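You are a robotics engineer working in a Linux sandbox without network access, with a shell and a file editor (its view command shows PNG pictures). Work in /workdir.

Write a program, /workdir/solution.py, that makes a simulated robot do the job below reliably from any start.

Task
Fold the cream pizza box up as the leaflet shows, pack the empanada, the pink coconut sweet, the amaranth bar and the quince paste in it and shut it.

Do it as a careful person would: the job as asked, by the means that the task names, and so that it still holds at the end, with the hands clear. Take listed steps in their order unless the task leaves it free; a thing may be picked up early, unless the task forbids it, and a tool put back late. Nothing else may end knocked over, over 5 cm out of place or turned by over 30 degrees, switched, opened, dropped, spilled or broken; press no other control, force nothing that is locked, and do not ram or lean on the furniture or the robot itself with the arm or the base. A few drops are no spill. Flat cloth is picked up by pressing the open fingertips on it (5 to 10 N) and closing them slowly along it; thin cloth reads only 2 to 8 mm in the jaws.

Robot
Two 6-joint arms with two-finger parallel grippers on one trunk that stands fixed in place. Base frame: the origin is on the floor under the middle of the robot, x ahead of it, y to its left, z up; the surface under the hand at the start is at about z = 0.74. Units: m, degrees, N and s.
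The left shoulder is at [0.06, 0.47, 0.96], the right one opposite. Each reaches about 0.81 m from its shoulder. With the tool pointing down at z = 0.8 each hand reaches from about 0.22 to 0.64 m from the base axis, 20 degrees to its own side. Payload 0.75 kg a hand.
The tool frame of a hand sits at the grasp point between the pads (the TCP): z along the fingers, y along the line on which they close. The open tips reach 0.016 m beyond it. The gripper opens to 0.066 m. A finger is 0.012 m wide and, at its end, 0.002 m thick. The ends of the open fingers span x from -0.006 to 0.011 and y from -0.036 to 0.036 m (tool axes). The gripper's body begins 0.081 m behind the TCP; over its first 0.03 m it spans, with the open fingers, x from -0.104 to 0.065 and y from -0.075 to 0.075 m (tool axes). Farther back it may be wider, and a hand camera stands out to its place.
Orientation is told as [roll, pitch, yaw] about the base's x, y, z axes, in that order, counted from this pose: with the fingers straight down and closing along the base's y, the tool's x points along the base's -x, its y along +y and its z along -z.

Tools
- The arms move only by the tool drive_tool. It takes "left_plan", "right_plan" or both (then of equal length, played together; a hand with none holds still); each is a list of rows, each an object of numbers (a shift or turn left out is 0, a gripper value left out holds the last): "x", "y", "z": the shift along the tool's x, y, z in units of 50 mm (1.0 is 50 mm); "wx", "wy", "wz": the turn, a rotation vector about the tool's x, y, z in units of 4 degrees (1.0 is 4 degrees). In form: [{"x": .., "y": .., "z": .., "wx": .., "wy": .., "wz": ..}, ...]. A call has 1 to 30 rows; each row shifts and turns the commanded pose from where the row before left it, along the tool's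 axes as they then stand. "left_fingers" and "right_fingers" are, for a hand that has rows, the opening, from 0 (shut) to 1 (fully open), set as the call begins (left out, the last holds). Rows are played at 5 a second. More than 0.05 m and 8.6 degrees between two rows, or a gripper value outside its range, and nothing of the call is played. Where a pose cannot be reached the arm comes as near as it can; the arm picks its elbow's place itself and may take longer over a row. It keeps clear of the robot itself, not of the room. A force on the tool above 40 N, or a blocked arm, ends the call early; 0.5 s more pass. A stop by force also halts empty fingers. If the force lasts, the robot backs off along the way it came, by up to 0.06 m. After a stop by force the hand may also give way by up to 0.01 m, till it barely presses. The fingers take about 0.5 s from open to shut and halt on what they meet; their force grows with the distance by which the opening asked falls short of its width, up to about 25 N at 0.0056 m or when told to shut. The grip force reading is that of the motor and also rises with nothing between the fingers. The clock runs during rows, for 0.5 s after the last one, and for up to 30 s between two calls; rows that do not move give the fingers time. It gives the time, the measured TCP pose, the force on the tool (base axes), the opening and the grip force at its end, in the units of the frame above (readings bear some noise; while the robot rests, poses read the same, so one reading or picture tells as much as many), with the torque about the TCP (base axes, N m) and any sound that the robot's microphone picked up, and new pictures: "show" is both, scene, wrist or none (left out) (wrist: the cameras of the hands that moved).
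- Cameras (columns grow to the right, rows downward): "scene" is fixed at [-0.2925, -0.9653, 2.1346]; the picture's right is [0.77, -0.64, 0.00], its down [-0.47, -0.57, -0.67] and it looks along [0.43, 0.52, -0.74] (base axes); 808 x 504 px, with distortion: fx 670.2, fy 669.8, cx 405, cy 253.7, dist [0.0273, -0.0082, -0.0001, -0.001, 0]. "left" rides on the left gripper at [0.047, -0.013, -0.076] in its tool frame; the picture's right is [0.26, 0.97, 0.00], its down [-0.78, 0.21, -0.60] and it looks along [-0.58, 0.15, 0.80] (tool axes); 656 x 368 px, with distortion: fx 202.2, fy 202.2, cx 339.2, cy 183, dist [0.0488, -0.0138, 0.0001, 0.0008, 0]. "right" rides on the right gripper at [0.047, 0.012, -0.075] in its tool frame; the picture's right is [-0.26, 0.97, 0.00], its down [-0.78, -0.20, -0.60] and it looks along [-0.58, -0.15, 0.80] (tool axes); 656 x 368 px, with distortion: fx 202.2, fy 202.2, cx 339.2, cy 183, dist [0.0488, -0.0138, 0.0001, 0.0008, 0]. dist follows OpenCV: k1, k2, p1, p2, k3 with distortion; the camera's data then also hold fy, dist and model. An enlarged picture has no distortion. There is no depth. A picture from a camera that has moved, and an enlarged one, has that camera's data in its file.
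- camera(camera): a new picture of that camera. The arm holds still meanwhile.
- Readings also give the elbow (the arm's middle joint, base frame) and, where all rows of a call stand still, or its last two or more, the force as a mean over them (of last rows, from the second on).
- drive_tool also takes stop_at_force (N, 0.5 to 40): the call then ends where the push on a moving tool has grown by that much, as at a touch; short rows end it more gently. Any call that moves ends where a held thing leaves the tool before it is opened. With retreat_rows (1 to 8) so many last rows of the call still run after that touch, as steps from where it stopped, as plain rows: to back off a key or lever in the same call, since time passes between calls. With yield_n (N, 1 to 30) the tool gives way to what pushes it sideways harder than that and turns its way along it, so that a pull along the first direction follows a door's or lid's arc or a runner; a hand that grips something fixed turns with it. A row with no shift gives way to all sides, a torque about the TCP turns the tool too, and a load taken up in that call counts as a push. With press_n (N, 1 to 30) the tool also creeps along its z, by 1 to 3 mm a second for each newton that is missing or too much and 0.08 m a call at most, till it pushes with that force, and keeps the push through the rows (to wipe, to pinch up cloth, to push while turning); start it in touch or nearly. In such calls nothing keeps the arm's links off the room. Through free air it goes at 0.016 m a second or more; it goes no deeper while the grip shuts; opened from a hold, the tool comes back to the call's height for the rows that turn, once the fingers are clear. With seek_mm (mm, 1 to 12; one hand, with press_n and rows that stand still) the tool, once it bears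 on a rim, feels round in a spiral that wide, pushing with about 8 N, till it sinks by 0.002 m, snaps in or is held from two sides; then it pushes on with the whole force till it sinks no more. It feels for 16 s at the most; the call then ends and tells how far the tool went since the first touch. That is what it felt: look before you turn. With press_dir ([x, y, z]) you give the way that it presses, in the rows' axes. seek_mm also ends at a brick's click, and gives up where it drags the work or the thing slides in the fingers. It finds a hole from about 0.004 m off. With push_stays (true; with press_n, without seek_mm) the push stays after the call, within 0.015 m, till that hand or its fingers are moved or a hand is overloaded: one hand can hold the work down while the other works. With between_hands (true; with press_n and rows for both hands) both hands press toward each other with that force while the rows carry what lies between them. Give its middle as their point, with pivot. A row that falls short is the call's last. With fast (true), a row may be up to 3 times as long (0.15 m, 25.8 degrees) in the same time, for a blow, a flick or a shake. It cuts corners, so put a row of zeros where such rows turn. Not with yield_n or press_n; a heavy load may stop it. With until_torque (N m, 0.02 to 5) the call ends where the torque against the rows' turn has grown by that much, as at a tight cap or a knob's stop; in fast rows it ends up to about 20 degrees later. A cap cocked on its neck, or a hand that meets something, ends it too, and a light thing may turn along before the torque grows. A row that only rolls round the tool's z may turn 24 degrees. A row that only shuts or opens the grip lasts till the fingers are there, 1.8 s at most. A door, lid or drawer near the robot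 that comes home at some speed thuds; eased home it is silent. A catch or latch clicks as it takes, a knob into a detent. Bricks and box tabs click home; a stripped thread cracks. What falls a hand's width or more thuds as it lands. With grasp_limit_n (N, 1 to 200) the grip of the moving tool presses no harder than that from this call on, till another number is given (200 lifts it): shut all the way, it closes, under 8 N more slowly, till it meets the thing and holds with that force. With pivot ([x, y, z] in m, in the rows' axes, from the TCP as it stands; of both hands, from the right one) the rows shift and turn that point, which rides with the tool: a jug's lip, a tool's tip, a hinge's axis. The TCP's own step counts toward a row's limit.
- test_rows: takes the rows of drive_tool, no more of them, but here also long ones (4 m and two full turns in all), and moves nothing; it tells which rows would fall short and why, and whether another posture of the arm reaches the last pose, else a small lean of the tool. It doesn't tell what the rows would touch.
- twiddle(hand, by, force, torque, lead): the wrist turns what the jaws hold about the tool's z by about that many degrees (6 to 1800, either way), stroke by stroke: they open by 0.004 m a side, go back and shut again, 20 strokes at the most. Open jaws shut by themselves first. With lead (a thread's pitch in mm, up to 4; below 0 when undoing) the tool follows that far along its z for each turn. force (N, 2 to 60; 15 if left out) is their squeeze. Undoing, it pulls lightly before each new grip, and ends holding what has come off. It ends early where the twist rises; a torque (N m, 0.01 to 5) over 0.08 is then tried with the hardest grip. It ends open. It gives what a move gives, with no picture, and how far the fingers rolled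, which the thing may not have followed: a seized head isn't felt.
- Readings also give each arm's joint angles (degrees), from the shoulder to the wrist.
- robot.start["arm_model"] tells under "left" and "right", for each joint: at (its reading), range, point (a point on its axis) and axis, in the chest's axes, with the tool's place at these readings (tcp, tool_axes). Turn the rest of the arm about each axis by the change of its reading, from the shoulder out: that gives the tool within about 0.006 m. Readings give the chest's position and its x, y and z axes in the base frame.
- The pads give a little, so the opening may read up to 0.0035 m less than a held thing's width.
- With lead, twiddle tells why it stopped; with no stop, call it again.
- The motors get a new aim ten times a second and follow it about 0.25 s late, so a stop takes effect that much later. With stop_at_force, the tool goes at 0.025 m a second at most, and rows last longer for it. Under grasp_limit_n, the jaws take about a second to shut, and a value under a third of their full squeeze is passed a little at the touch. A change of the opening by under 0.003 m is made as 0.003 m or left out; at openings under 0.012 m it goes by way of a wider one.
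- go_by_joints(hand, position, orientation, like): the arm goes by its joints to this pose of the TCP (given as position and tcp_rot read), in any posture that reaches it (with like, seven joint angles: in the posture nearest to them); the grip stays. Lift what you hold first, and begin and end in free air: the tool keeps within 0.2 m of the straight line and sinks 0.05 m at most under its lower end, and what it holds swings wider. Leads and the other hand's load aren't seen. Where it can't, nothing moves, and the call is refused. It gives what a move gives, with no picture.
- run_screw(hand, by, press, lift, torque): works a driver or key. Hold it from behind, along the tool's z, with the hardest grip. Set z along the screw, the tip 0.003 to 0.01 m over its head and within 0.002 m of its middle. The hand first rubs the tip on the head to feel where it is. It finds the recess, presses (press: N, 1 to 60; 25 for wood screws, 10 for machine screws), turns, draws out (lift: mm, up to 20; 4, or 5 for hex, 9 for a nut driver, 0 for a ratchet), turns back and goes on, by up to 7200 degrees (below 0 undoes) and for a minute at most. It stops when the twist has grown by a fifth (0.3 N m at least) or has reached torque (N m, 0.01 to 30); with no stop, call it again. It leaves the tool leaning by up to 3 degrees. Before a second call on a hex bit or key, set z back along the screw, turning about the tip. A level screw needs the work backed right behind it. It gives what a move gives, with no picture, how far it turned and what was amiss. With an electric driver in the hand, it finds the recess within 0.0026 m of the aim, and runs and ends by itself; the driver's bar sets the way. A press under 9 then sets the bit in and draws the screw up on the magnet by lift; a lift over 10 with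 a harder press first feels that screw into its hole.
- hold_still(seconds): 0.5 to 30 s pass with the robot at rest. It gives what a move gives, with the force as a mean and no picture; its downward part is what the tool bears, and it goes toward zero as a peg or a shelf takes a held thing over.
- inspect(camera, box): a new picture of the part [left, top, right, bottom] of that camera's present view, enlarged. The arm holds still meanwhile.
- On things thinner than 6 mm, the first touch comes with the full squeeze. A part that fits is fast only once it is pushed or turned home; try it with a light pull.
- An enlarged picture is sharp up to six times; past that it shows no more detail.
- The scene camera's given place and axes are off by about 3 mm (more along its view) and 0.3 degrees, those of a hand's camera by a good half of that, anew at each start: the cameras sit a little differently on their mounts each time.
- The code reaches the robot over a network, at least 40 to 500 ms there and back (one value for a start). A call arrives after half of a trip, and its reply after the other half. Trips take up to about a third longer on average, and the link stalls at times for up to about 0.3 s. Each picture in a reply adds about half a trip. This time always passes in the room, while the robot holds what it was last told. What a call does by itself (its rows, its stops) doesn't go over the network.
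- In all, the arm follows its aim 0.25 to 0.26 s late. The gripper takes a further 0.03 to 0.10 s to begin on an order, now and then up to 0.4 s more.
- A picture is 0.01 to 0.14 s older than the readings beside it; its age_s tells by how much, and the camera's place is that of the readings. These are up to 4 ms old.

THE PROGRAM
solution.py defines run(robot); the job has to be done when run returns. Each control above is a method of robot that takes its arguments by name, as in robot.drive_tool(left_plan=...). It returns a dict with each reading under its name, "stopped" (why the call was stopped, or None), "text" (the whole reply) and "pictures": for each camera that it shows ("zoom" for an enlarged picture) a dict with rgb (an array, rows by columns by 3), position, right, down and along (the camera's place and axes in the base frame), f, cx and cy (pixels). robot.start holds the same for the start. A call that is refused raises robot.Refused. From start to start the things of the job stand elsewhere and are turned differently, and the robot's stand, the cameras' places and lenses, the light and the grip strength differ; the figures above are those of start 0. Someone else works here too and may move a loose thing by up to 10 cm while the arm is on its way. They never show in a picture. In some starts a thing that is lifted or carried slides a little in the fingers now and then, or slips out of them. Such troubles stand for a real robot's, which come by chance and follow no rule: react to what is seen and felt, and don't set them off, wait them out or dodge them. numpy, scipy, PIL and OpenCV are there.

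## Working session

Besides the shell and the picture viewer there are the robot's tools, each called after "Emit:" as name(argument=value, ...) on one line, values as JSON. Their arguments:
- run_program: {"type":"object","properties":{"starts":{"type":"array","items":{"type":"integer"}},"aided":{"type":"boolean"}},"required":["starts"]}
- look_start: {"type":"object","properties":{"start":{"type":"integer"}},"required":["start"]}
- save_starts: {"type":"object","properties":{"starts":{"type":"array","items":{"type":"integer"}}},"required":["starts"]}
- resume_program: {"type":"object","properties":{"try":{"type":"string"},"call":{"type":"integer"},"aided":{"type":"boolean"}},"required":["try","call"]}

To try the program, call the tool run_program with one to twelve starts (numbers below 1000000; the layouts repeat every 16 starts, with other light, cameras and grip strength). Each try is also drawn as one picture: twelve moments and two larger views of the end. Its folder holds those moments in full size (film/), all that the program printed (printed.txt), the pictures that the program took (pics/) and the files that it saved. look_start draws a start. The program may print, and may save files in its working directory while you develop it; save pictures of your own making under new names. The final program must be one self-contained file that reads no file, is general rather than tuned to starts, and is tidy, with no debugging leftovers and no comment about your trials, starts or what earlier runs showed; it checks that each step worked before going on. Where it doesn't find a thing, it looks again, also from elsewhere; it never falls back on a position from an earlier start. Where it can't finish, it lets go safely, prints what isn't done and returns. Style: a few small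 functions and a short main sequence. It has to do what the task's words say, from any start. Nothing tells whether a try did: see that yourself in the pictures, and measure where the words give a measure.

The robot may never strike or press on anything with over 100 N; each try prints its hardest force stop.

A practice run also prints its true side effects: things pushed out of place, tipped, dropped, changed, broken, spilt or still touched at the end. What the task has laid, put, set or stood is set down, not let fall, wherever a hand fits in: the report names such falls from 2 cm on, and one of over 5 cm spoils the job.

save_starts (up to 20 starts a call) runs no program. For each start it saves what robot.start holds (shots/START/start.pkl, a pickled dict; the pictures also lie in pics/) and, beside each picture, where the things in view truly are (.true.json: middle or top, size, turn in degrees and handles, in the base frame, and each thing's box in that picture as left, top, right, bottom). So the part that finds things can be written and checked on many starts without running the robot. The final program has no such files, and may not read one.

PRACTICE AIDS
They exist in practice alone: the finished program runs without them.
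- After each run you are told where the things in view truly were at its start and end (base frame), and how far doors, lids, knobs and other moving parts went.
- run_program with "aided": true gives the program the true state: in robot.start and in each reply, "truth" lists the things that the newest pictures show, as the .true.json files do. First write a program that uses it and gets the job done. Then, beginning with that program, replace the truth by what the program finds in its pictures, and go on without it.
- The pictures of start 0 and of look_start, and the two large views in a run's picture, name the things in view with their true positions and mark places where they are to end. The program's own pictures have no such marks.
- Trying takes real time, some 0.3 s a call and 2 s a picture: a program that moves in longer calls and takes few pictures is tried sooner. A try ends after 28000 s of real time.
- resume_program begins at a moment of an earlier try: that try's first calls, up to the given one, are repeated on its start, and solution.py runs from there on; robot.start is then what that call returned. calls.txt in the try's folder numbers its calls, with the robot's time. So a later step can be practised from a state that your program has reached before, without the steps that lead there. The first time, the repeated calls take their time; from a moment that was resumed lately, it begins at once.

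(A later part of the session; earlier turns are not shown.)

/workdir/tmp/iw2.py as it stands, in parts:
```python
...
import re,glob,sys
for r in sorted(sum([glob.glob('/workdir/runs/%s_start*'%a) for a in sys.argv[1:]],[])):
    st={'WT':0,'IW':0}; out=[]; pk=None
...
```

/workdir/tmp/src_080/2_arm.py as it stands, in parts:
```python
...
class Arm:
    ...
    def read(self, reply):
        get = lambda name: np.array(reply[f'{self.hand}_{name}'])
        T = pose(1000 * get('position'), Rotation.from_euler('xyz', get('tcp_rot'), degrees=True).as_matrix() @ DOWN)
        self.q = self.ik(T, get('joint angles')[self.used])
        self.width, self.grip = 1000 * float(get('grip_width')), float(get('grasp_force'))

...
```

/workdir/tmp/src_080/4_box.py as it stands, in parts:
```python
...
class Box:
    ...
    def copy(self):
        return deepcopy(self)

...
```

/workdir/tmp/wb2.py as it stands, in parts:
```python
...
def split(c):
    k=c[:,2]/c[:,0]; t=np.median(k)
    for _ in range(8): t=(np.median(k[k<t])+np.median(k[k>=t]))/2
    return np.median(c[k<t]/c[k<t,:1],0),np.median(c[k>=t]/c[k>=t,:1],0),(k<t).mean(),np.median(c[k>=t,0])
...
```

View /workdir/runs/081_start209/film.png

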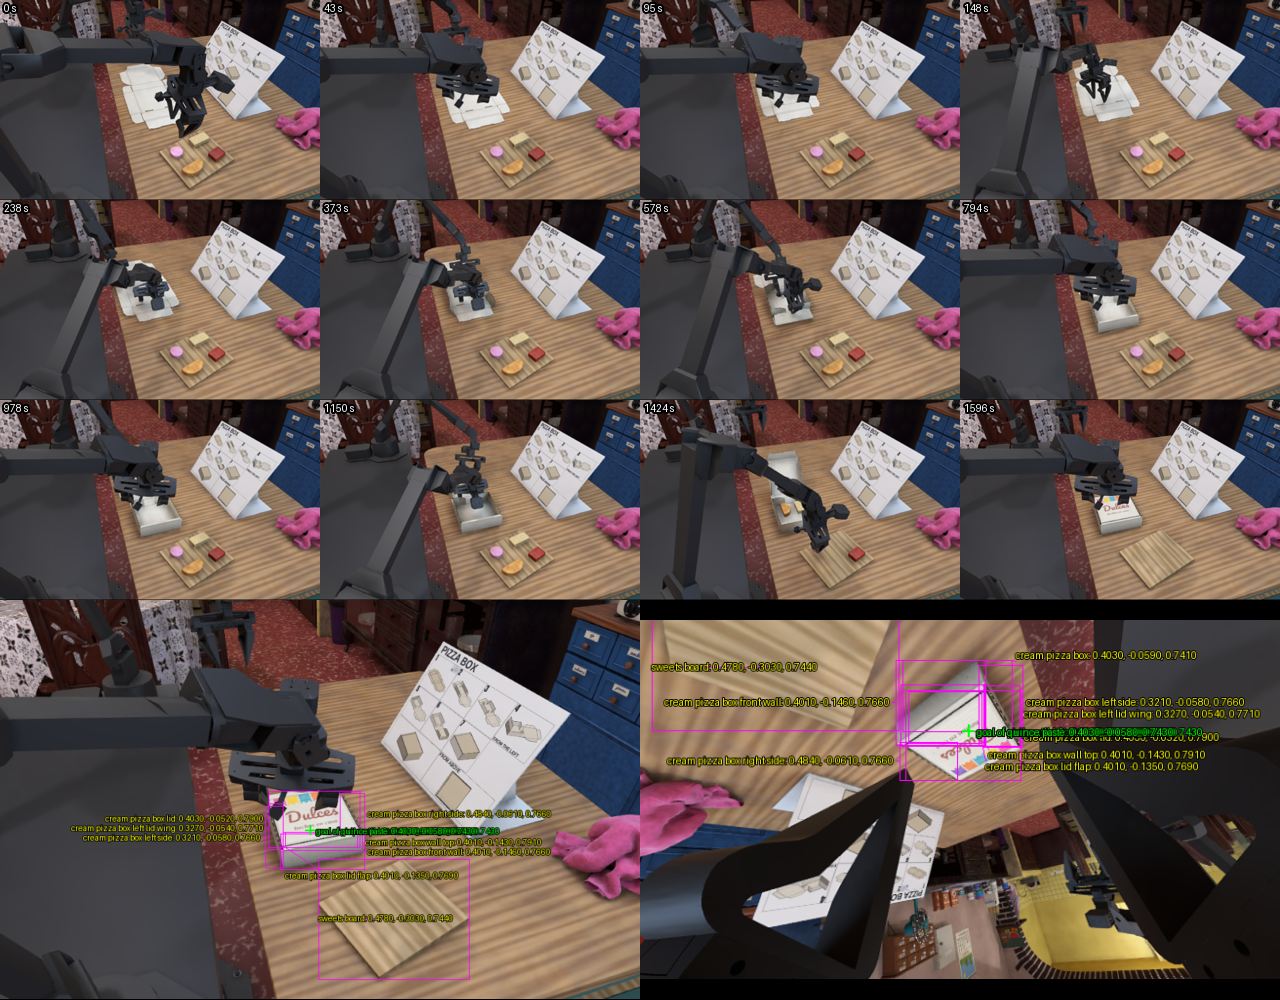

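```bash
cd /workdir && cat > tmp/final.py <<'EOF'
"""final.py RUN: the view into the box before the lid is swung, and the last view, for each start"""
import sys,glob,cv2,numpy as np
ims=[]
for r in sorted(glob.glob('/workdir/runs/%s_start*'%sys.argv[1])):
    R=sorted(glob.glob(r+'/pics/*_right.png'),key=lambda f:int(f.split('/')[-1].split('_')[0]))
    a,b=(cv2.imread(f)[0:260,150:540] for f in (R[-5],R[-1]))
    im=cv2.resize(np.hstack([a,b]),None,fx=.66,fy=.66,interpolation=cv2.INTER_AREA); cv2.putText(im,r.split('start')[1],(4,16),0,.6,(0,255,255),2); ims.append(im)
while len(ims)%3: ims.append(0*ims[0])
cv2.imwrite('/workdir/tmp/final_%s.png'%sys.argv[1],np.vstack([np.hstack(ims[i:i+3]) for i in range(0,len(ims),3)]))
EOF
python3 tmp/final.py 081 && echo ok
```

```text
ok
```

View /workdir/tmp/final_081.png

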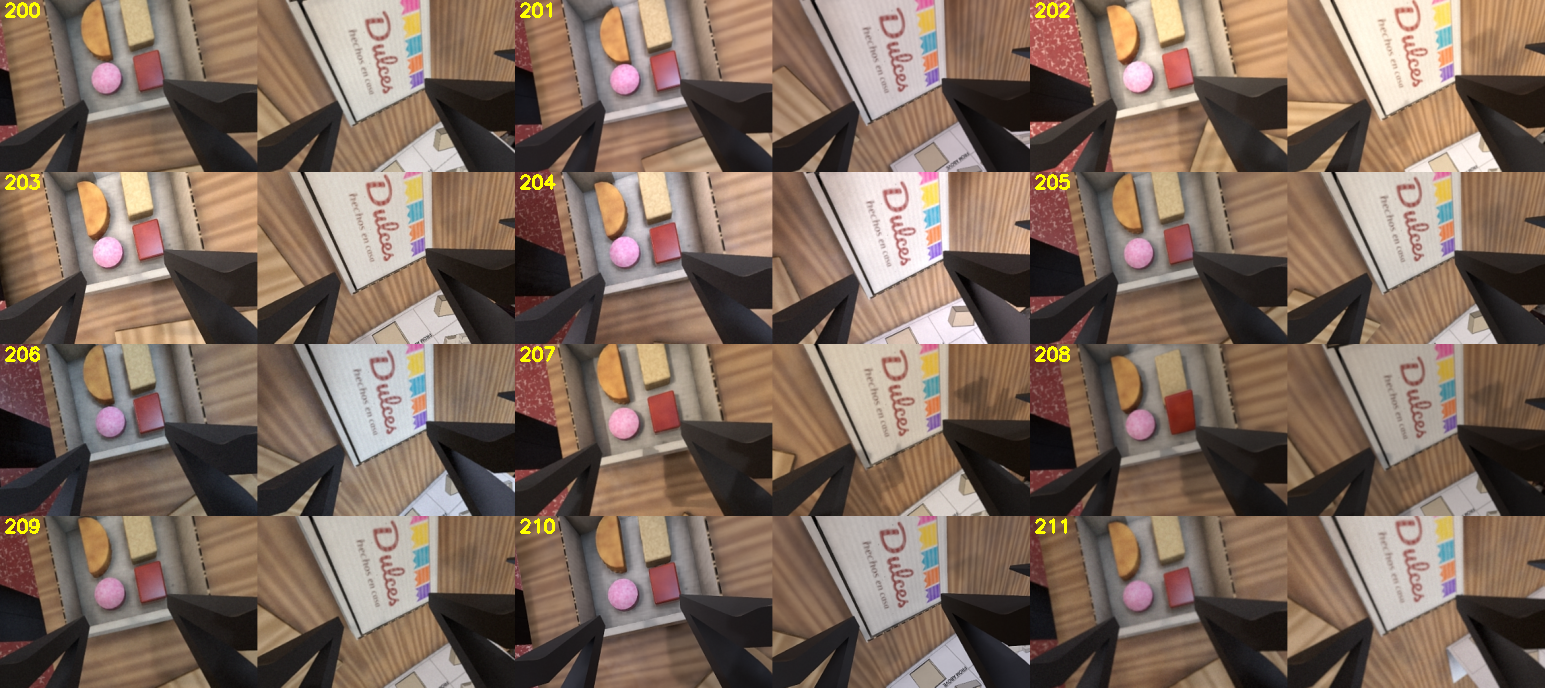

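```bash
cd /workdir && python3 - <<'EOF'
import glob,cv2,numpy as np
r='runs/081_start208'
R=sorted(glob.glob(r+'/pics/*_right.png'),key=lambda f:int(f.split('/')[-1].split('_')[0]))
ims=[]
for f in R[-16:-4]:
    im=cv2.imread(f)[0:300,130:560].copy(); cv2.putText(im,f.split('/')[-1],(4,16),0,.6,(0,255,255),2); ims.append(im)
cv2.imwrite('tmp/a.png',np.vstack([np.hstack(ims[i:i+4]) for i in range(0,12,4)]))
EOF
echo ok
```

```text
ok
```

View /workdir/tmp/a.png

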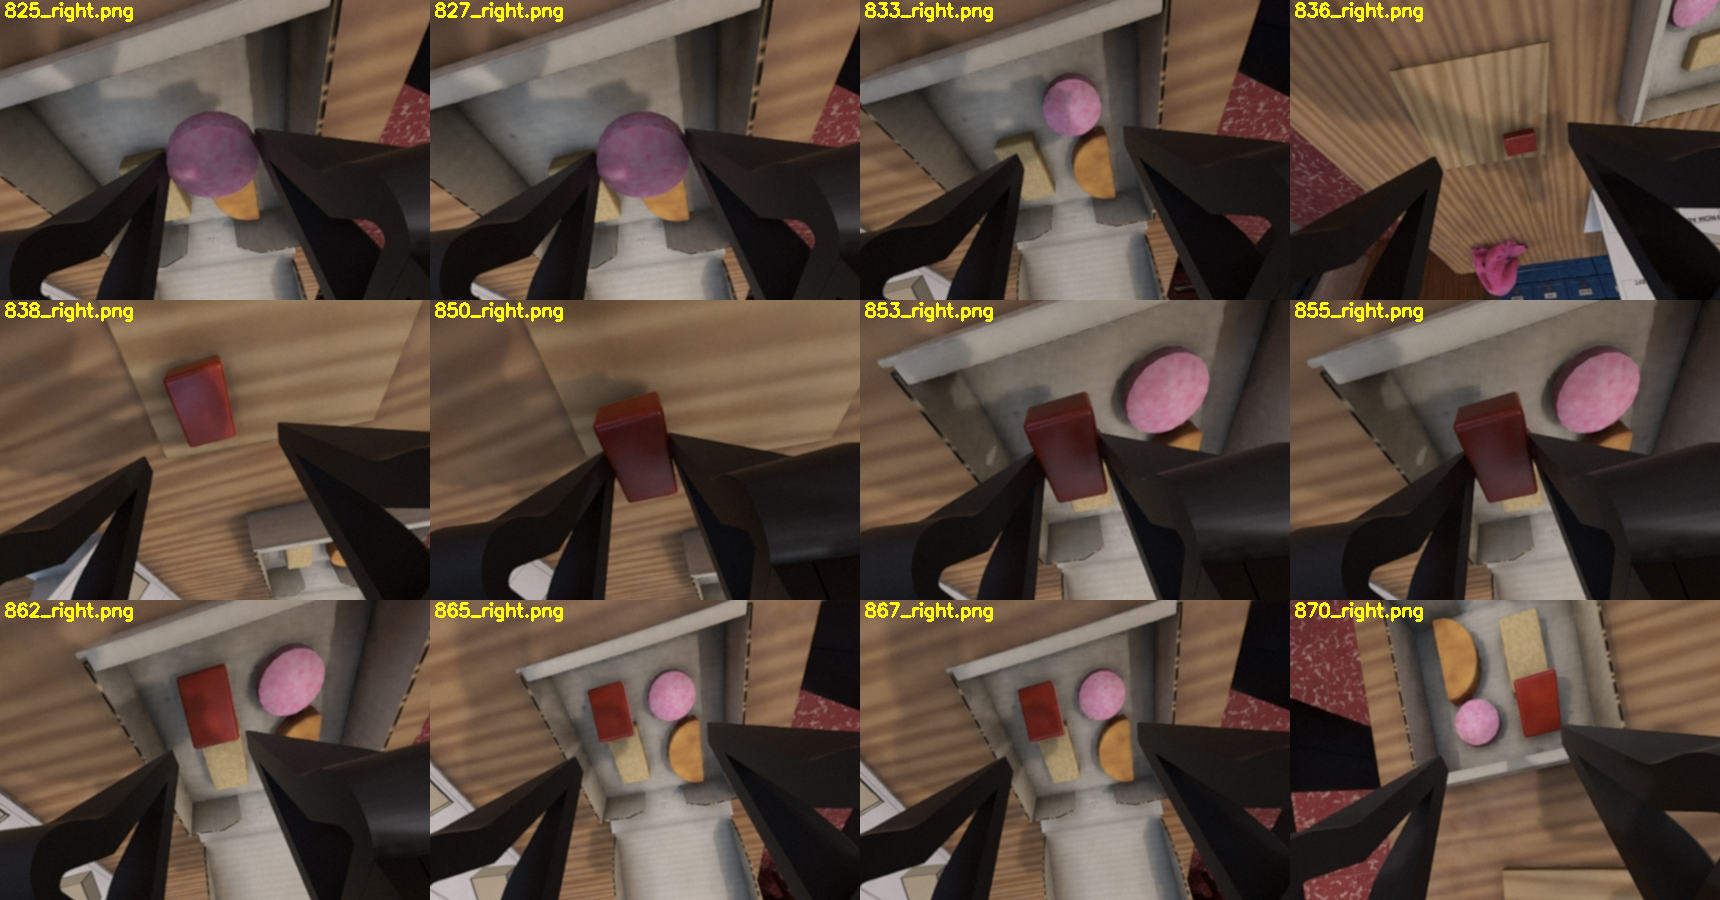

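```bash
cd /workdir && python3 - <<'EOF'
import glob,cv2,numpy as np
ims=[]
for r,k in (('runs/081_start208',30),('runs/081_start200',0)):
    R=sorted(glob.glob(r+'/pics/*_right.png'),key=lambda f:int(f.split('/')[-1].split('_')[0]))
    print([f.split('/')[-1][:3] for f in R[-36:]])
R=sorted(glob.glob('runs/081_start208/pics/*_right.png'),key=lambda f:int(f.split('/')[-1].split('_')[0]))
for f in R[-31:-19]:
    im=cv2.imread(f)[0:300,130:560].copy(); cv2.putText(im,f.split('/')[-1],(4,16),0,.6,(0,255,255),2); ims.append(im)
cv2.imwrite('tmp/a.png',np.vstack([np.hstack(ims[i:i+4]) for i in range(0,12,4)]))
EOF
cat runs/081_start208/pics/833_right.json | head -c 900
```

```text
['722', '726', '737', '739', '747', '750', '752', '764', '768', '770', '776', '779', '781', '793', '796', '798', '804', '807', '809', '822', '825', '827', '833', '836', '838', '850', '853', '855', '862', '865', '867', '870', '878', '888', '912', '914']
['649', '653', '663', '665', '674', '677', '679', '691', '694', '696', '703', '706', '708', '720', '723', '725', '731', '734', '736', '749', '752', '754', '760', '763', '765', '777', '780', '782', '789', '792', '794', '797', '805', '815', '839', '841']
{"position": [0.3671, -0.1412, 0.9078], "right": [-0.9682, 0.2465, 0.0427], "down": [0.2042, 0.68, 0.7042], "along": [0.1446, 0.6906, -0.7087], "f": 202.2, "cx": 339.2, "cy": 183.0, "fy": 202.2, "dist": [0.0488, -0.0138, 0.0001, 0.0008, 0], "model": "radial", "age_s": 0.091}
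```

View /workdir/tmp/a.png

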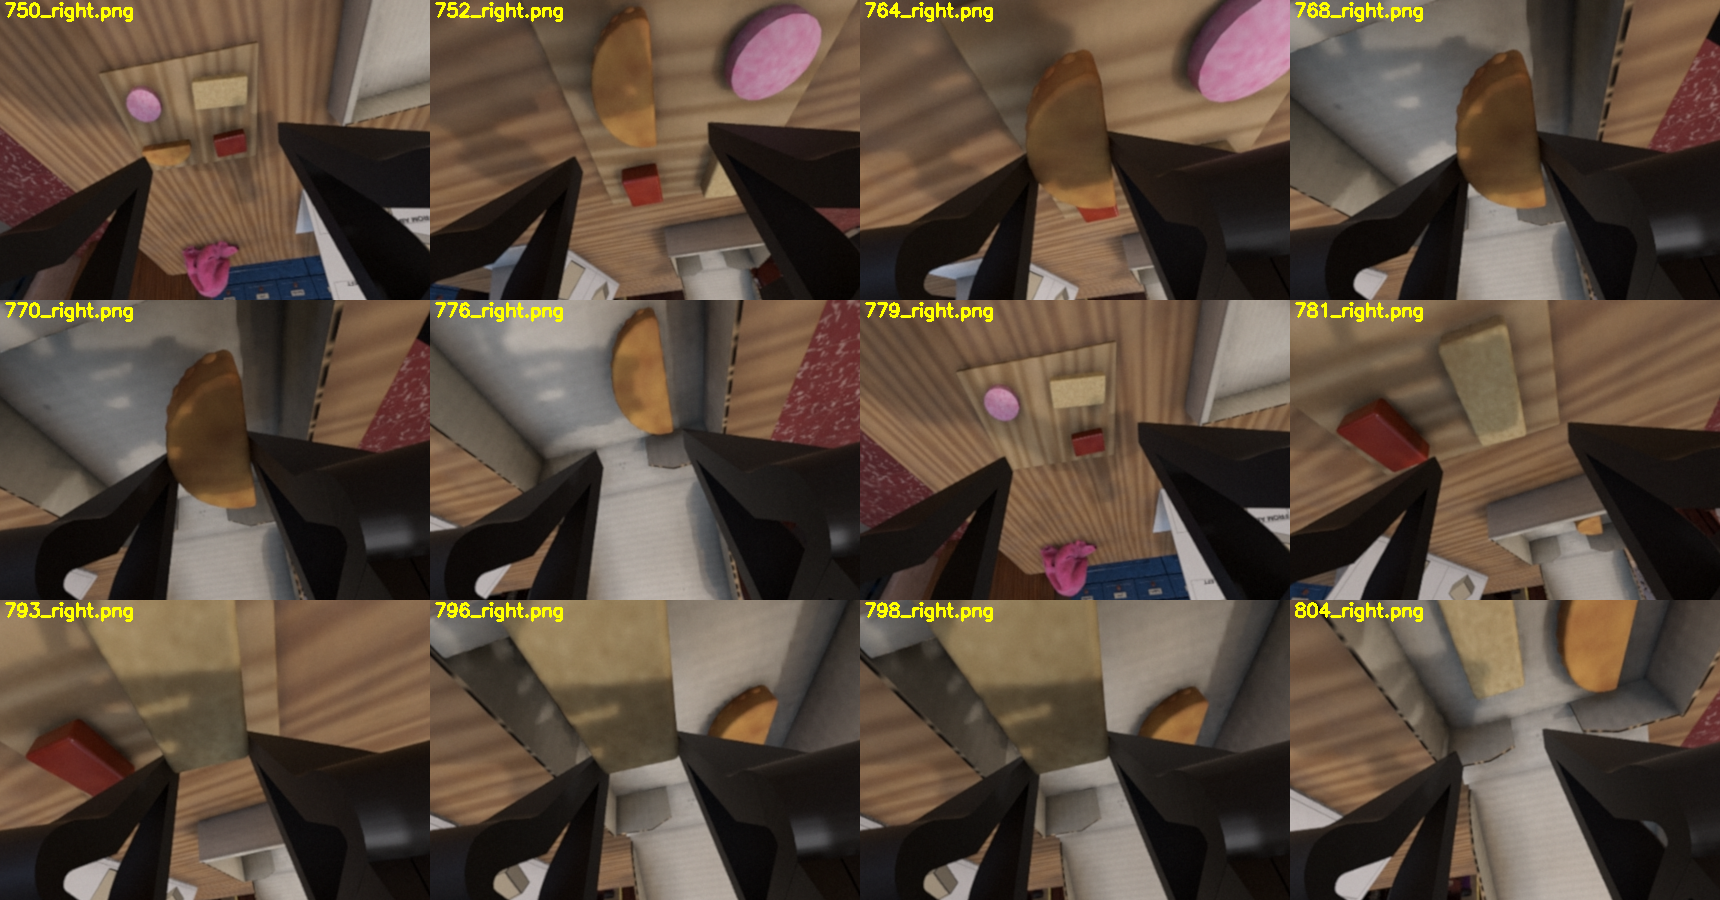

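```bash
cd /workdir && grep -n "crimp:SL" runs/080_start149/trace.txt | head -14 | cut -c1-190; echo; for r in runs/080_*; do echo -n "$(basename $r): "; for p in SR SL IW WR LF WL; do echo -n "$p "; grep "crimp:$p" $r/trace.txt | sed -E 's/.*\|F\|([0-9]+)\/.*/\1/' | sort -n | tail -1 | tr '\n' ' '; echo -n "(x$(grep -c "crimp:$p.*:89[0-9] " $r/trace.txt)) "; done; echo; done; grep -n "def crimp" solution.py
```

```text
94: 254.5 crimp:SL:734 l8 +[-69,28,86.0] -[-135,28,83.0] w66.0 g0 F[8,-10,-4] |F|14/6  
95: 256.6 crimp:SL:738 l3 +[-70,27,13.1] -[-136,27,9.7] w66.0 g0 F[3,-3,4] |F|5/6  
96: 257.8 crimp:SL:898 l3 +[-70,28,3.8] -[-136,28,0.4] w66.0 g0 F[2,-1,13] |F|13/5  
97: 258.6 crimp:SL:899 l1 +[-71,28,3.5] -[-136,28,0.3] w65.4 g0 F[4,-3,22] |F|23/5  
98: 260.4 crimp:SL:902 l6 +[-76,28,3.0] -[-135,28,0.3] w58.8 g10 F[-10,4,28] |F|30/5  
99: 261.8 crimp:SL:902 l4 +[-76,27,3.2] -[-123,27,12.5] w47.8 g0 F[-9,7,21] |F|24/5  
100: 263.3 crimp:SL:902 l4 +[-76,28,3.5] -[-115,28,22.4] w43.6 g0 F[-10,6,18] |F|21/5  box404,126,4 
101: 264.5 crimp:SL:908 l3 +[-76,28,3.3] -[-132,29,17.9] w58.6 g0 F[6,-9,6] |F|12/4  box408,126,4 
102: 265.5 crimp:SL:909 l2 +[-77,30,6.6] -[-137,30,22.5] w62.8 g0 F[3,-4,-6] |F|8/4  
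103: 267.1 crimp:SL:912 l5 +[-72,30,50.0] -[-135,30,66.3] w65.6 g0 F[-2,2,-6] |F|6/3  
104: 268.6 crimp:SL:914 l4 +[7,29,74.1] -[-57,30,90.3] w65.6 g0 F[-12,10,0] |F|15/3  
105: 269.4 crimp:SL:745 l1 +[8,29,74.0] -[-56,29,90.2] w65.6 g0 F[-12,10,0] |F|16/4  
106: 271.8 crimp:SL:734 l5 +[-70,30,85.2] -[-136,30,81.1] w65.6 g0 F[8,-11,-3] |F|14/3  
107: 273.9 crimp:SL:738 l3 +[-72,30,10.9] -[-137,30,6.7] w65.6 g0 F[3,-3,4] |F|6/4  

080_start142: SR 25 (x2) SL 31 (x2) IW 35 (x6) WR 25 (x2) LF 26 (x2) WL 29 (x2) 
080_start143: SR 26 (x2) SL 27 (x2) IW 38 (x4) WR 26 (x2) LF 30 (x2) WL 29 (x2) 
080_start145: SR 27 (x4) SL 31 (x2) IW 36 (x4) WR 24 (x2) LF 26 (x2) WL 31 (x4) 
080_start147: SR 28 (x4) SL 29 (x2) IW 38 (x6) WR 25 (x2) LF 27 (x2) WL 31 (x2) 
080_start148: SR 28 (x2) SL 26 (x2) IW 33 (x4) WR 24 (x2) LF 26 (x2) WL 28 (x2) 
080_start149: SR 26 (x2) SL 34 (x6) IW 32 (x4) WR 25 (x2) LF 29 (x2) WL 30 (x2) 
080_start150: SR 26 (x2) SL 26 (x2) IW 32 (x4) WR 27 (x2) LF 26 (x2) WL 28 (x2) 
080_start90: SR 26 (x2) SL 27 (x2) IW 35 (x4) WR 24 (x2) LF 27 (x2) WL 27 (x2) 
080_start91: SR 27 (x2) SL 30 (x2) IW 38 (x4) WR 28 (x4) LF 26 (x2) WL 35 (x6) 
080_start93: SR 25 (x2) SL 31 (x2) IW 36 (x4) WR 26 (x2) LF 26 (x2) WL 29 (x2) 
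080_start96: SR 25 (x2) SL 29 (x2) IW 36 (x4) WR 27 (x2) LF 39 (x6) WL 35 (x2) 
080_start98: SR 26 (x2) SL 31 (x2) IW 39 (x6) WR 25 (x2) LF 32 (x2) WL 31 (x2) 
873:def crimp(arm, box, name, again, side, v=None, most=40, pitch=0):
```

```bash
cd /workdir && sed -n 108,118p runs/080_start149/trace.txt | cut -c1-190; echo; grep "crimp:WL" runs/080_start91/trace.txt | grep -E ":(898|899|902) " | cut -c1-150; echo; grep "crimp:LF" runs/080_start96/trace.txt | grep -E ":(898|899|902) " | cut -c1-150; echo; echo "first closing of each left-hand crimp:"; for r in runs/080_*; do for p in SL WL; do grep "crimp:$p" $r/trace.txt | awk -v r=$(basename $r) '/:899 /{a=$4" "$5" "$8} /:902 l6/{print r,$2,a,"->",$4,$5,$6,$7,$8,$9}'; done; done | cut -c4-170
```

```text
 275.1 crimp:SL:898 l3 +[-72,30,4.5] -[-138,31,0.3] w66.0 g0 F[-4,6,16] |F|17/3  
 275.9 crimp:SL:899 l1 +[-72,30,4.4] -[-138,31,0.2] w65.6 g0 F[2,-3,34] |F|34/3  
 277.1 crimp:SL:902 l6 +[-79,30,3.6] -[-138,31,0.5] w58.4 g1 F[-2,1,3] |F|4/1  stopped in row 3 (left hand): the force 
 278.2 withdraw:1563 lJ +[-80,31,3.4] -[-138,31,0.3] w58.2 g0 F[-1,2,-0] |F|2/2  
 279.7 withdraw:1563 l3 +[-75,31,4.1] -[-141,31,0.6] w66.0 g0 F[0,-0,-1] |F|1/2  
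 281.5 withdraw:1564 l6 +[-79,30,54.6] -[-145,31,51.1] w66.0 g0 F[-1,2,-8] |F|8/2  
 282.3 withdraw:1563 rJ +[-142,-359,245.5] -[-81,-384,239.8] w66.0 g0 F[2,-1,0] |F|2/8  
 283.5 withdraw:1563 r3 +[-142,-359,245.5] -[-82,-384,239.8] w66.0 g0 F[2,0,0] |F|2/7  
 285.4 withdraw:1564 r6 +[-149,-383,287.3] -[-88,-408,281.4] w66.0 g0 F[1,2,-9] |F|9/7  
 286.6 park:627 l3 +[-79,30,107.7] -[-145,31,104.3] w66.0 g0 F[-2,2,-7] |F|8/7  
 289.2 park:627 l10 +[-44,179,240.9] -[-107,162,246.2] w66.0 g0 F[10,-6,1] |F|11/7  

1103.6 crimp:WL:898 l3 +[-59,240,3.7] -[-124,240,0.9] w65.4 g0 F[0,-1,6] |F|6/1  
1104.4 crimp:WL:899 l1 +[-59,240,3.2] -[-124,240,0.1] w65.4 g0 F[4,-4,22] |F|23/1  
1106.2 crimp:WL:902 l6 +[-59,240,3.0] -[-117,241,0.3] w57.8 g12 F[-10,6,20] |F|23/1  box378,-54,3 
1107.7 crimp:WL:902 l4 +[-59,240,3.2] -[-116,240,11.9] w57.0 g11 F[-10,6,18] |F|21/1 WL16 
1109.1 crimp:WL:902 l4 +[-59,240,3.8] -[-100,241,19.2] w43.7 g0 F[-7,3,13] |F|15/0 WL1 
1122.2 crimp:WL:898 l3 +[-61,243,4.4] -[-126,243,0.4] w65.7 g0 F[-2,2,8] |F|8/0  
1123.0 crimp:WL:899 l1 +[-60,243,4.1] -[-126,243,0.3] w65.7 g0 F[2,-2,27] |F|27/1  
1124.8 crimp:WL:902 l6 +[-69,242,2.9] -[-122,243,0.3] w52.8 g9 F[-17,11,29] |F|35/1  
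1126.3 crimp:WL:902 l4 +[-70,242,3.3] -[-114,243,9.8] w44.8 g0 F[-13,6,18] |F|24/1 WL2 box381,-54,4 
1127.7 crimp:WL:902 l4 +[-70,242,3.5] -[-111,243,18.8] w44.1 g0 F[-14,7,17] |F|23/1  
1140.8 crimp:WL:898 l3 +[-58,242,4.8] -[-124,242,2.6] w65.7 g0 F[2,-2,6] |F|6/1  
1141.6 crimp:WL:899 l1 +[-58,243,3.0] -[-124,243,0.6] w65.7 g0 F[2,-5,17] |F|18/1  
1143.4 crimp:WL:902 l6 +[-59,243,3.1] -[-117,243,1.1] w58.1 g12 F[-5,5,16] |F|18/1  
1145.0 crimp:WL:902 l4 +[-59,242,3.3] -[-115,242,13.1] w57.0 g10 F[-11,9,17] |F|22/0 WL20 
1147.0 crimp:WL:902 l4 +[-67,243,3.7] -[-110,243,21.6] w46.7 g7 F[-9,4,17] |F|20/2 WL32 box391,-55,3 

 994.4 crimp:LF:898 l3 +[-1,347,0.5] -[-1,282,3.2] w65.5 g0 F[-3,2,14] |F|14/4  
 995.4 crimp:LF:899 l1 +[-1,347,0.3] -[-1,282,3.0] w65.5 g0 F[-4,2,27] |F|27/3  
 997.4 crimp:LF:902 l6 +[-1,344,0.4] -[-1,282,3.1] w62.2 g9 F[-12,11,30] |F|34/3  
 998.9 crimp:LF:902 l3 +[-1,329,10.7] -[-1,281,3.6] w48.0 g0 F[-8,3,19] |F|21/2  box409,-39,1 
1001.0 crimp:LF:902 l4 +[-1,322,18.9] -[-1,281,3.8] w43.5 g0 F[-2,3,21] |F|22/1  
1015.4 crimp:LF:898 l3 +[-0,347,0.8] -[-0,281,4.8] w66.0 g0 F[-2,1,15] |F|16/1  
1016.4 crimp:LF:899 l1 +[-0,347,0.5] -[0,281,4.6] w66.0 g0 F[3,-2,30] |F|31/1  
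1018.5 crimp:LF:902 l6 +[0,346,0.3] -[1,290,3.1] w55.5 g10 F[-11,16,34] |F|39/1  
1019.9 crimp:LF:902 l3 +[1,335,9.7] -[1,290,3.4] w45.0 g0 F[-9,11,22] |F|26/1  
1021.4 crimp:LF:902 l4 +[1,332,18.8] -[1,290,3.7] w44.2 g0 F[-8,12,22] |F|26/1  
1036.0 crimp:LF:898 l3 +[1,348,1.2] -[1,282,3.4] w65.8 g0 F[-3,2,12] |F|12/1  
1036.9 crimp:LF:899 l1 +[1,348,0.7] -[1,282,3.1] w65.8 g0 F[1,1,23] |F|23/1  
1038.9 crimp:LF:902 l6 +[1,338,0.9] -[1,282,3.2] w56.0 g10 F[-8,5,25] |F|27/1  
1040.8 crimp:LF:902 l3 +[1,336,12.4] -[1,282,3.3] w55.3 g9 F[-9,7,22] |F|25/2 LF17 
1042.4 crimp:LF:902 l4 +[1,332,23.2] -[1,282,3.8] w53.5 g10 F[-9,10,21] |F|25/1 LF33 

first closing of each left-hand crimp:
_start142 crimp:SL:902 +[-70,30,3.7] -[-135,30,0.4] F[5,-4,23] -> +[-73,31,3.1] -[-131,31,0.4] w58.0 g7 F[-14,13,25] |F|31/5
_start142 crimp:WL:902 +[-56,242,3.7] -[-122,243,0.4] F[5,-4,27] -> +[-60,242,3.1] -[-116,243,0.4] w56.5 g10 F[-12,7,25] |F|29/2
_start143 crimp:SL:902 +[-71,31,3.0] -[-136,31,0.1] F[3,-1,22] -> +[-73,31,2.9] -[-130,31,0.0] w57.8 g11 F[-9,9,20] |F|24/3
_start143 crimp:WL:902 +[-59,240,3.3] -[-124,240,0.3] F[4,-6,23] -> +[-58,240,2.9] -[-117,240,0.1] w58.7 g11 F[-8,6,21] |F|24/1
_start145 crimp:SL:902 +[-72,29,3.3] -[-138,29,0.3] F[4,-4,26] -> +[-72,29,3.1] -[-130,30,0.4] w57.4 g6 F[-14,13,24] |F|31/3
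_start145 crimp:WL:902 +[-56,240,3.2] -[-122,241,0.3] F[7,-6,18] -> +[-57,240,2.8] -[-117,241,0.1] w60.4 g9 F[-11,6,17] |F|21/1
_start145 crimp:WL:902 +[-58,240,4.4] -[-124,241,0.2] F[6,-6,23] -> +[-65,240,2.9] -[-119,241,0.2] w54.3 g8 F[-13,2,28] |F|31/1
_start147 crimp:SL:902 +[-69,31,3.7] -[-134,32,0.5] F[3,-4,28] -> +[-72,31,3.3] -[-130,31,0.6] w58.1 g9 F[-12,10,24] |F|29/3
_start147 crimp:WL:902 +[-59,241,3.9] -[-124,241,0.7] F[2,-1,20] -> +[-63,240,3.3] -[-121,241,0.6] w57.8 g9 F[-11,6,29] |F|31/2
_start148 crimp:SL:902 +[-73,29,3.3] -[-138,29,0.3] F[5,-9,22] -> +[-74,29,3.1] -[-130,29,0.3] w56.0 g0 F[-11,8,21] |F|25/3
_start148 crimp:WL:902 +[-59,241,3.2] -[-124,241,0.2] F[6,-5,22] -> +[-58,241,3.0] -[-116,242,0.3] w58.0 g10 F[-11,8,20] |F|24/1
_start149 crimp:SL:902 +[-71,28,3.5] -[-136,28,0.3] F[4,-3,22] -> +[-76,28,3.0] -[-135,28,0.3] w58.8 g10 F[-10,4,28] |F|30/5
_start149 crimp:SL:902 +[-72,30,4.4] -[-138,31,0.2] F[2,-3,34] -> +[-79,30,3.6] -[-138,31,0.5] w58.4 g1 F[-2,1,3] |F|4/1
_start149 crimp:SL:902 +[-71,29,3.4] -[-136,28,0.3] F[4,-5,23] -> +[-74,28,2.9] -[-132,28,0.2] w57.8 g8 F[-11,6,25] |F|28/3
_start149 crimp:WL:902 +[-58,241,3.4] -[-124,241,0.2] F[2,-1,24] -> +[-61,241,2.8] -[-117,241,0.1] w56.2 g10 F[-13,10,25] |F|30/1
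_start150 crimp:SL:902 +[-71,30,3.5] -[-137,30,0.6] F[5,-6,23] -> +[-73,29,3.2] -[-129,29,0.5] w56.4 g10 F[-11,8,22] |F|26/3
_start150 crimp:WL:902 +[-59,243,3.5] -[-125,243,0.6] F[-0,1,26] -> +[-61,243,3.0] -[-117,243,0.6] w56.4 g9 F[-7,6,23] |F|25/1
_start90 crimp:SL:902 +[-72,31,3.4] -[-138,31,0.3] F[0,-1,22] -> +[-72,31,3.3] -[-130,31,0.2] w58.0 g10 F[-8,9,23] |F|26/4
_start90 crimp:WL:902 +[-59,242,3.4] -[-124,242,0.2] F[1,-2,22] -> +[-59,242,3.4] -[-118,242,0.4] w58.6 g10 F[-5,2,20] |F|21/2
_start91 crimp:SL:902 +[-70,31,3.0] -[-136,32,-0.0] F[2,-5,30] -> +[-72,31,2.9] -[-129,32,0.0] w57.4 g11 F[-11,12,25] |F|30/3
_start91 crimp:WL:902 +[-59,240,3.2] -[-124,240,0.1] F[4,-4,22] -> +[-59,240,3.0] -[-117,241,0.3] w57.8 g12 F[-10,6,20] |F|23/1
_start91 crimp:WL:902 +[-60,243,4.1] -[-126,243,0.3] F[2,-2,27] -> +[-69,242,2.9] -[-122,243,0.3] w52.8 g9 F[-17,11,29] |F|35/1
_start91 crimp:WL:902 +[-58,243,3.0] -[-124,243,0.6] F[2,-5,17] -> +[-59,243,3.1] -[-117,243,1.1] w58.1 g12 F[-5,5,16] |F|18/1
_start93 crimp:SL:902 +[-69,31,3.6] -[-135,31,0.3] F[4,-3,23] -> +[-74,31,3.3] -[-131,31,0.6] w56.8 g7 F[-10,7,25] |F|27/4
_start93 crimp:WL:902 +[-58,239,3.9] -[-124,239,0.7] F[2,-3,20] -> +[-62,239,3.1] -[-122,240,0.4] w59.2 g8 F[-12,7,26] |F|29/1
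_start96 crimp:SL:902 +[-69,33,3.2] -[-134,33,0.1] F[4,-6,26] -> +[-69,33,3.1] -[-130,33,0.2] w61.0 g9 F[-10,10,25] |F|29/4
_start96 crimp:WL:902 +[-57,243,3.3] -[-123,243,0.4] F[2,-3,29] -> +[-58,243,3.3] -[-121,243,0.4] w63.3 g9 F[-15,13,30] |F|35/0
_start98 crimp:SL:902 +[-71,31,3.1] -[-137,31,-0.0] F[2,-2,24] -> +[-73,31,2.8] -[-130,31,0.1] w56.8 g9 F[-12,10,26] |F|30/4
_start98 crimp:WL:902 +[-57,240,3.4] -[-122,240,0.2] F[6,-8,26] -> +[-60,240,2.9] -[-117,240,0.2] w57.5 g10 F[-13,10,24] |F|29/1
```

```bash
cd /workdir && cat > tmp/cr.py <<'EOF'
"""cr.py RUNS: repeated flat crimps: believed tip heights after the press, and the first closing"""
import re,glob,sys
for r in sorted(sum([glob.glob('/workdir/runs/%s_start*'%a) for a in sys.argv[1:]],[])):
    try: L=open(r+'/trace.txt').read().split('\n')
    except OSError: continue
    for p in 'SR SL WR LF WL'.split():
        out=[]
        for i,l in enumerate(L):
            if f'crimp:{p}:' in l and re.search(r' l6 ',l) and f'crimp:{p}:' in L[i-1] and ' l1 ' in L[i-1] and float(re.search(r'\+\[\S+,([-\d.]+)\]',l)[1])<8:
                g=lambda l: sorted([[float(x) for x in m.split(',')] for m in re.findall(r'[+-]\[(\S+?)\]',l)],key=lambda t:abs(t[1] if p=='LF' else t[0]))
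                k=1 if p=='LF' else 0; a,b=g(L[i-1]),g(l)
                ang=[m for x in L[i:i+4] if f'crimp:{p}' in x for m in re.findall(p+r'(-?\d+)',x.split('|F|')[-1])]
                out.append('z%.1f/%.1f in%+.0f out%.0f g%s %s%s'%(a[0][2],a[1][2],abs(b[0][k])-abs(a[0][k]),abs(b[1][k])-{'S':130.7,'W':118,'L':339.2}[p[0]],re.search(r' g(\d+)',l)[1],','.join(ang),' STOP'*('stopped' in l)))
        if len(out)>1: print(r[-11:],p,' | '.join(out))
EOF
python3 tmp/cr.py 074 080
```

```text
074_start24 WL z3.2/0.2 in+2 out-1 g10  | z3.9/0.1 in+4 out-2 g10 10,21,31
074_start48 SR z3.0/0.1 in+1 out-1 g9 16,5 | z3.1/0.2 in+1 out-2 g10 22,40,55
074_start55 SL z2.7/-0.0 in+1 out-1 g12 17,7 | z3.0/0.5 in+0 out-2 g11 24,40,57
074_start57 WL z3.7/0.4 in+5 out5 g10  | z4.6/0.4 in+9 out6 g9 16,31,10
074_start61 SR z2.9/0.0 in+0 out-1 g10 17,4 | z3.6/-0.4 in+3 out-1 g9 19,35,12
074_start63 SR z3.2/0.6 in+0 out-1 g12  | z4.0/0.3 in+9 out-1 g4 13,28,8 | z3.4/0.8 in+0 out-2 g10 26,43,48
80_start145 SR z2.9/-0.1 in+0 out-1 g10 16,1 | z3.8/-0.0 in+2 out-2 g10 17,33,11
80_start145 WL z3.2/0.3 in+1 out-1 g9  | z4.4/0.2 in+7 out1 g8 16,31,10
80_start147 SR z3.3/0.3 in+0 out-1 g9 16,2 | z3.8/-0.1 in+2 out-1 g10 17,33,11
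80_start149 SL z3.5/0.3 in+5 out4 g10  | z4.4/0.2 in+7 out7 g1  STOP | z3.4/0.3 in+3 out1 g8 17,34,11
080_start91 WR z2.9/0.0 in-1 out-1 g11 17,8 | z2.7/0.4 in+0 out0 g11 9,24,39,49
080_start91 WL z3.2/0.1 in+0 out-1 g12 16,1 | z4.1/0.3 in+9 out4 g9 2 | z3.0/0.6 in+1 out-1 g12 20,32,13
080_start96 LF z3.0/0.3 in+0 out5 g9  | z4.6/0.5 in+9 out7 g10  | z3.1/0.7 in+0 out-1 g10 17,33,12
```

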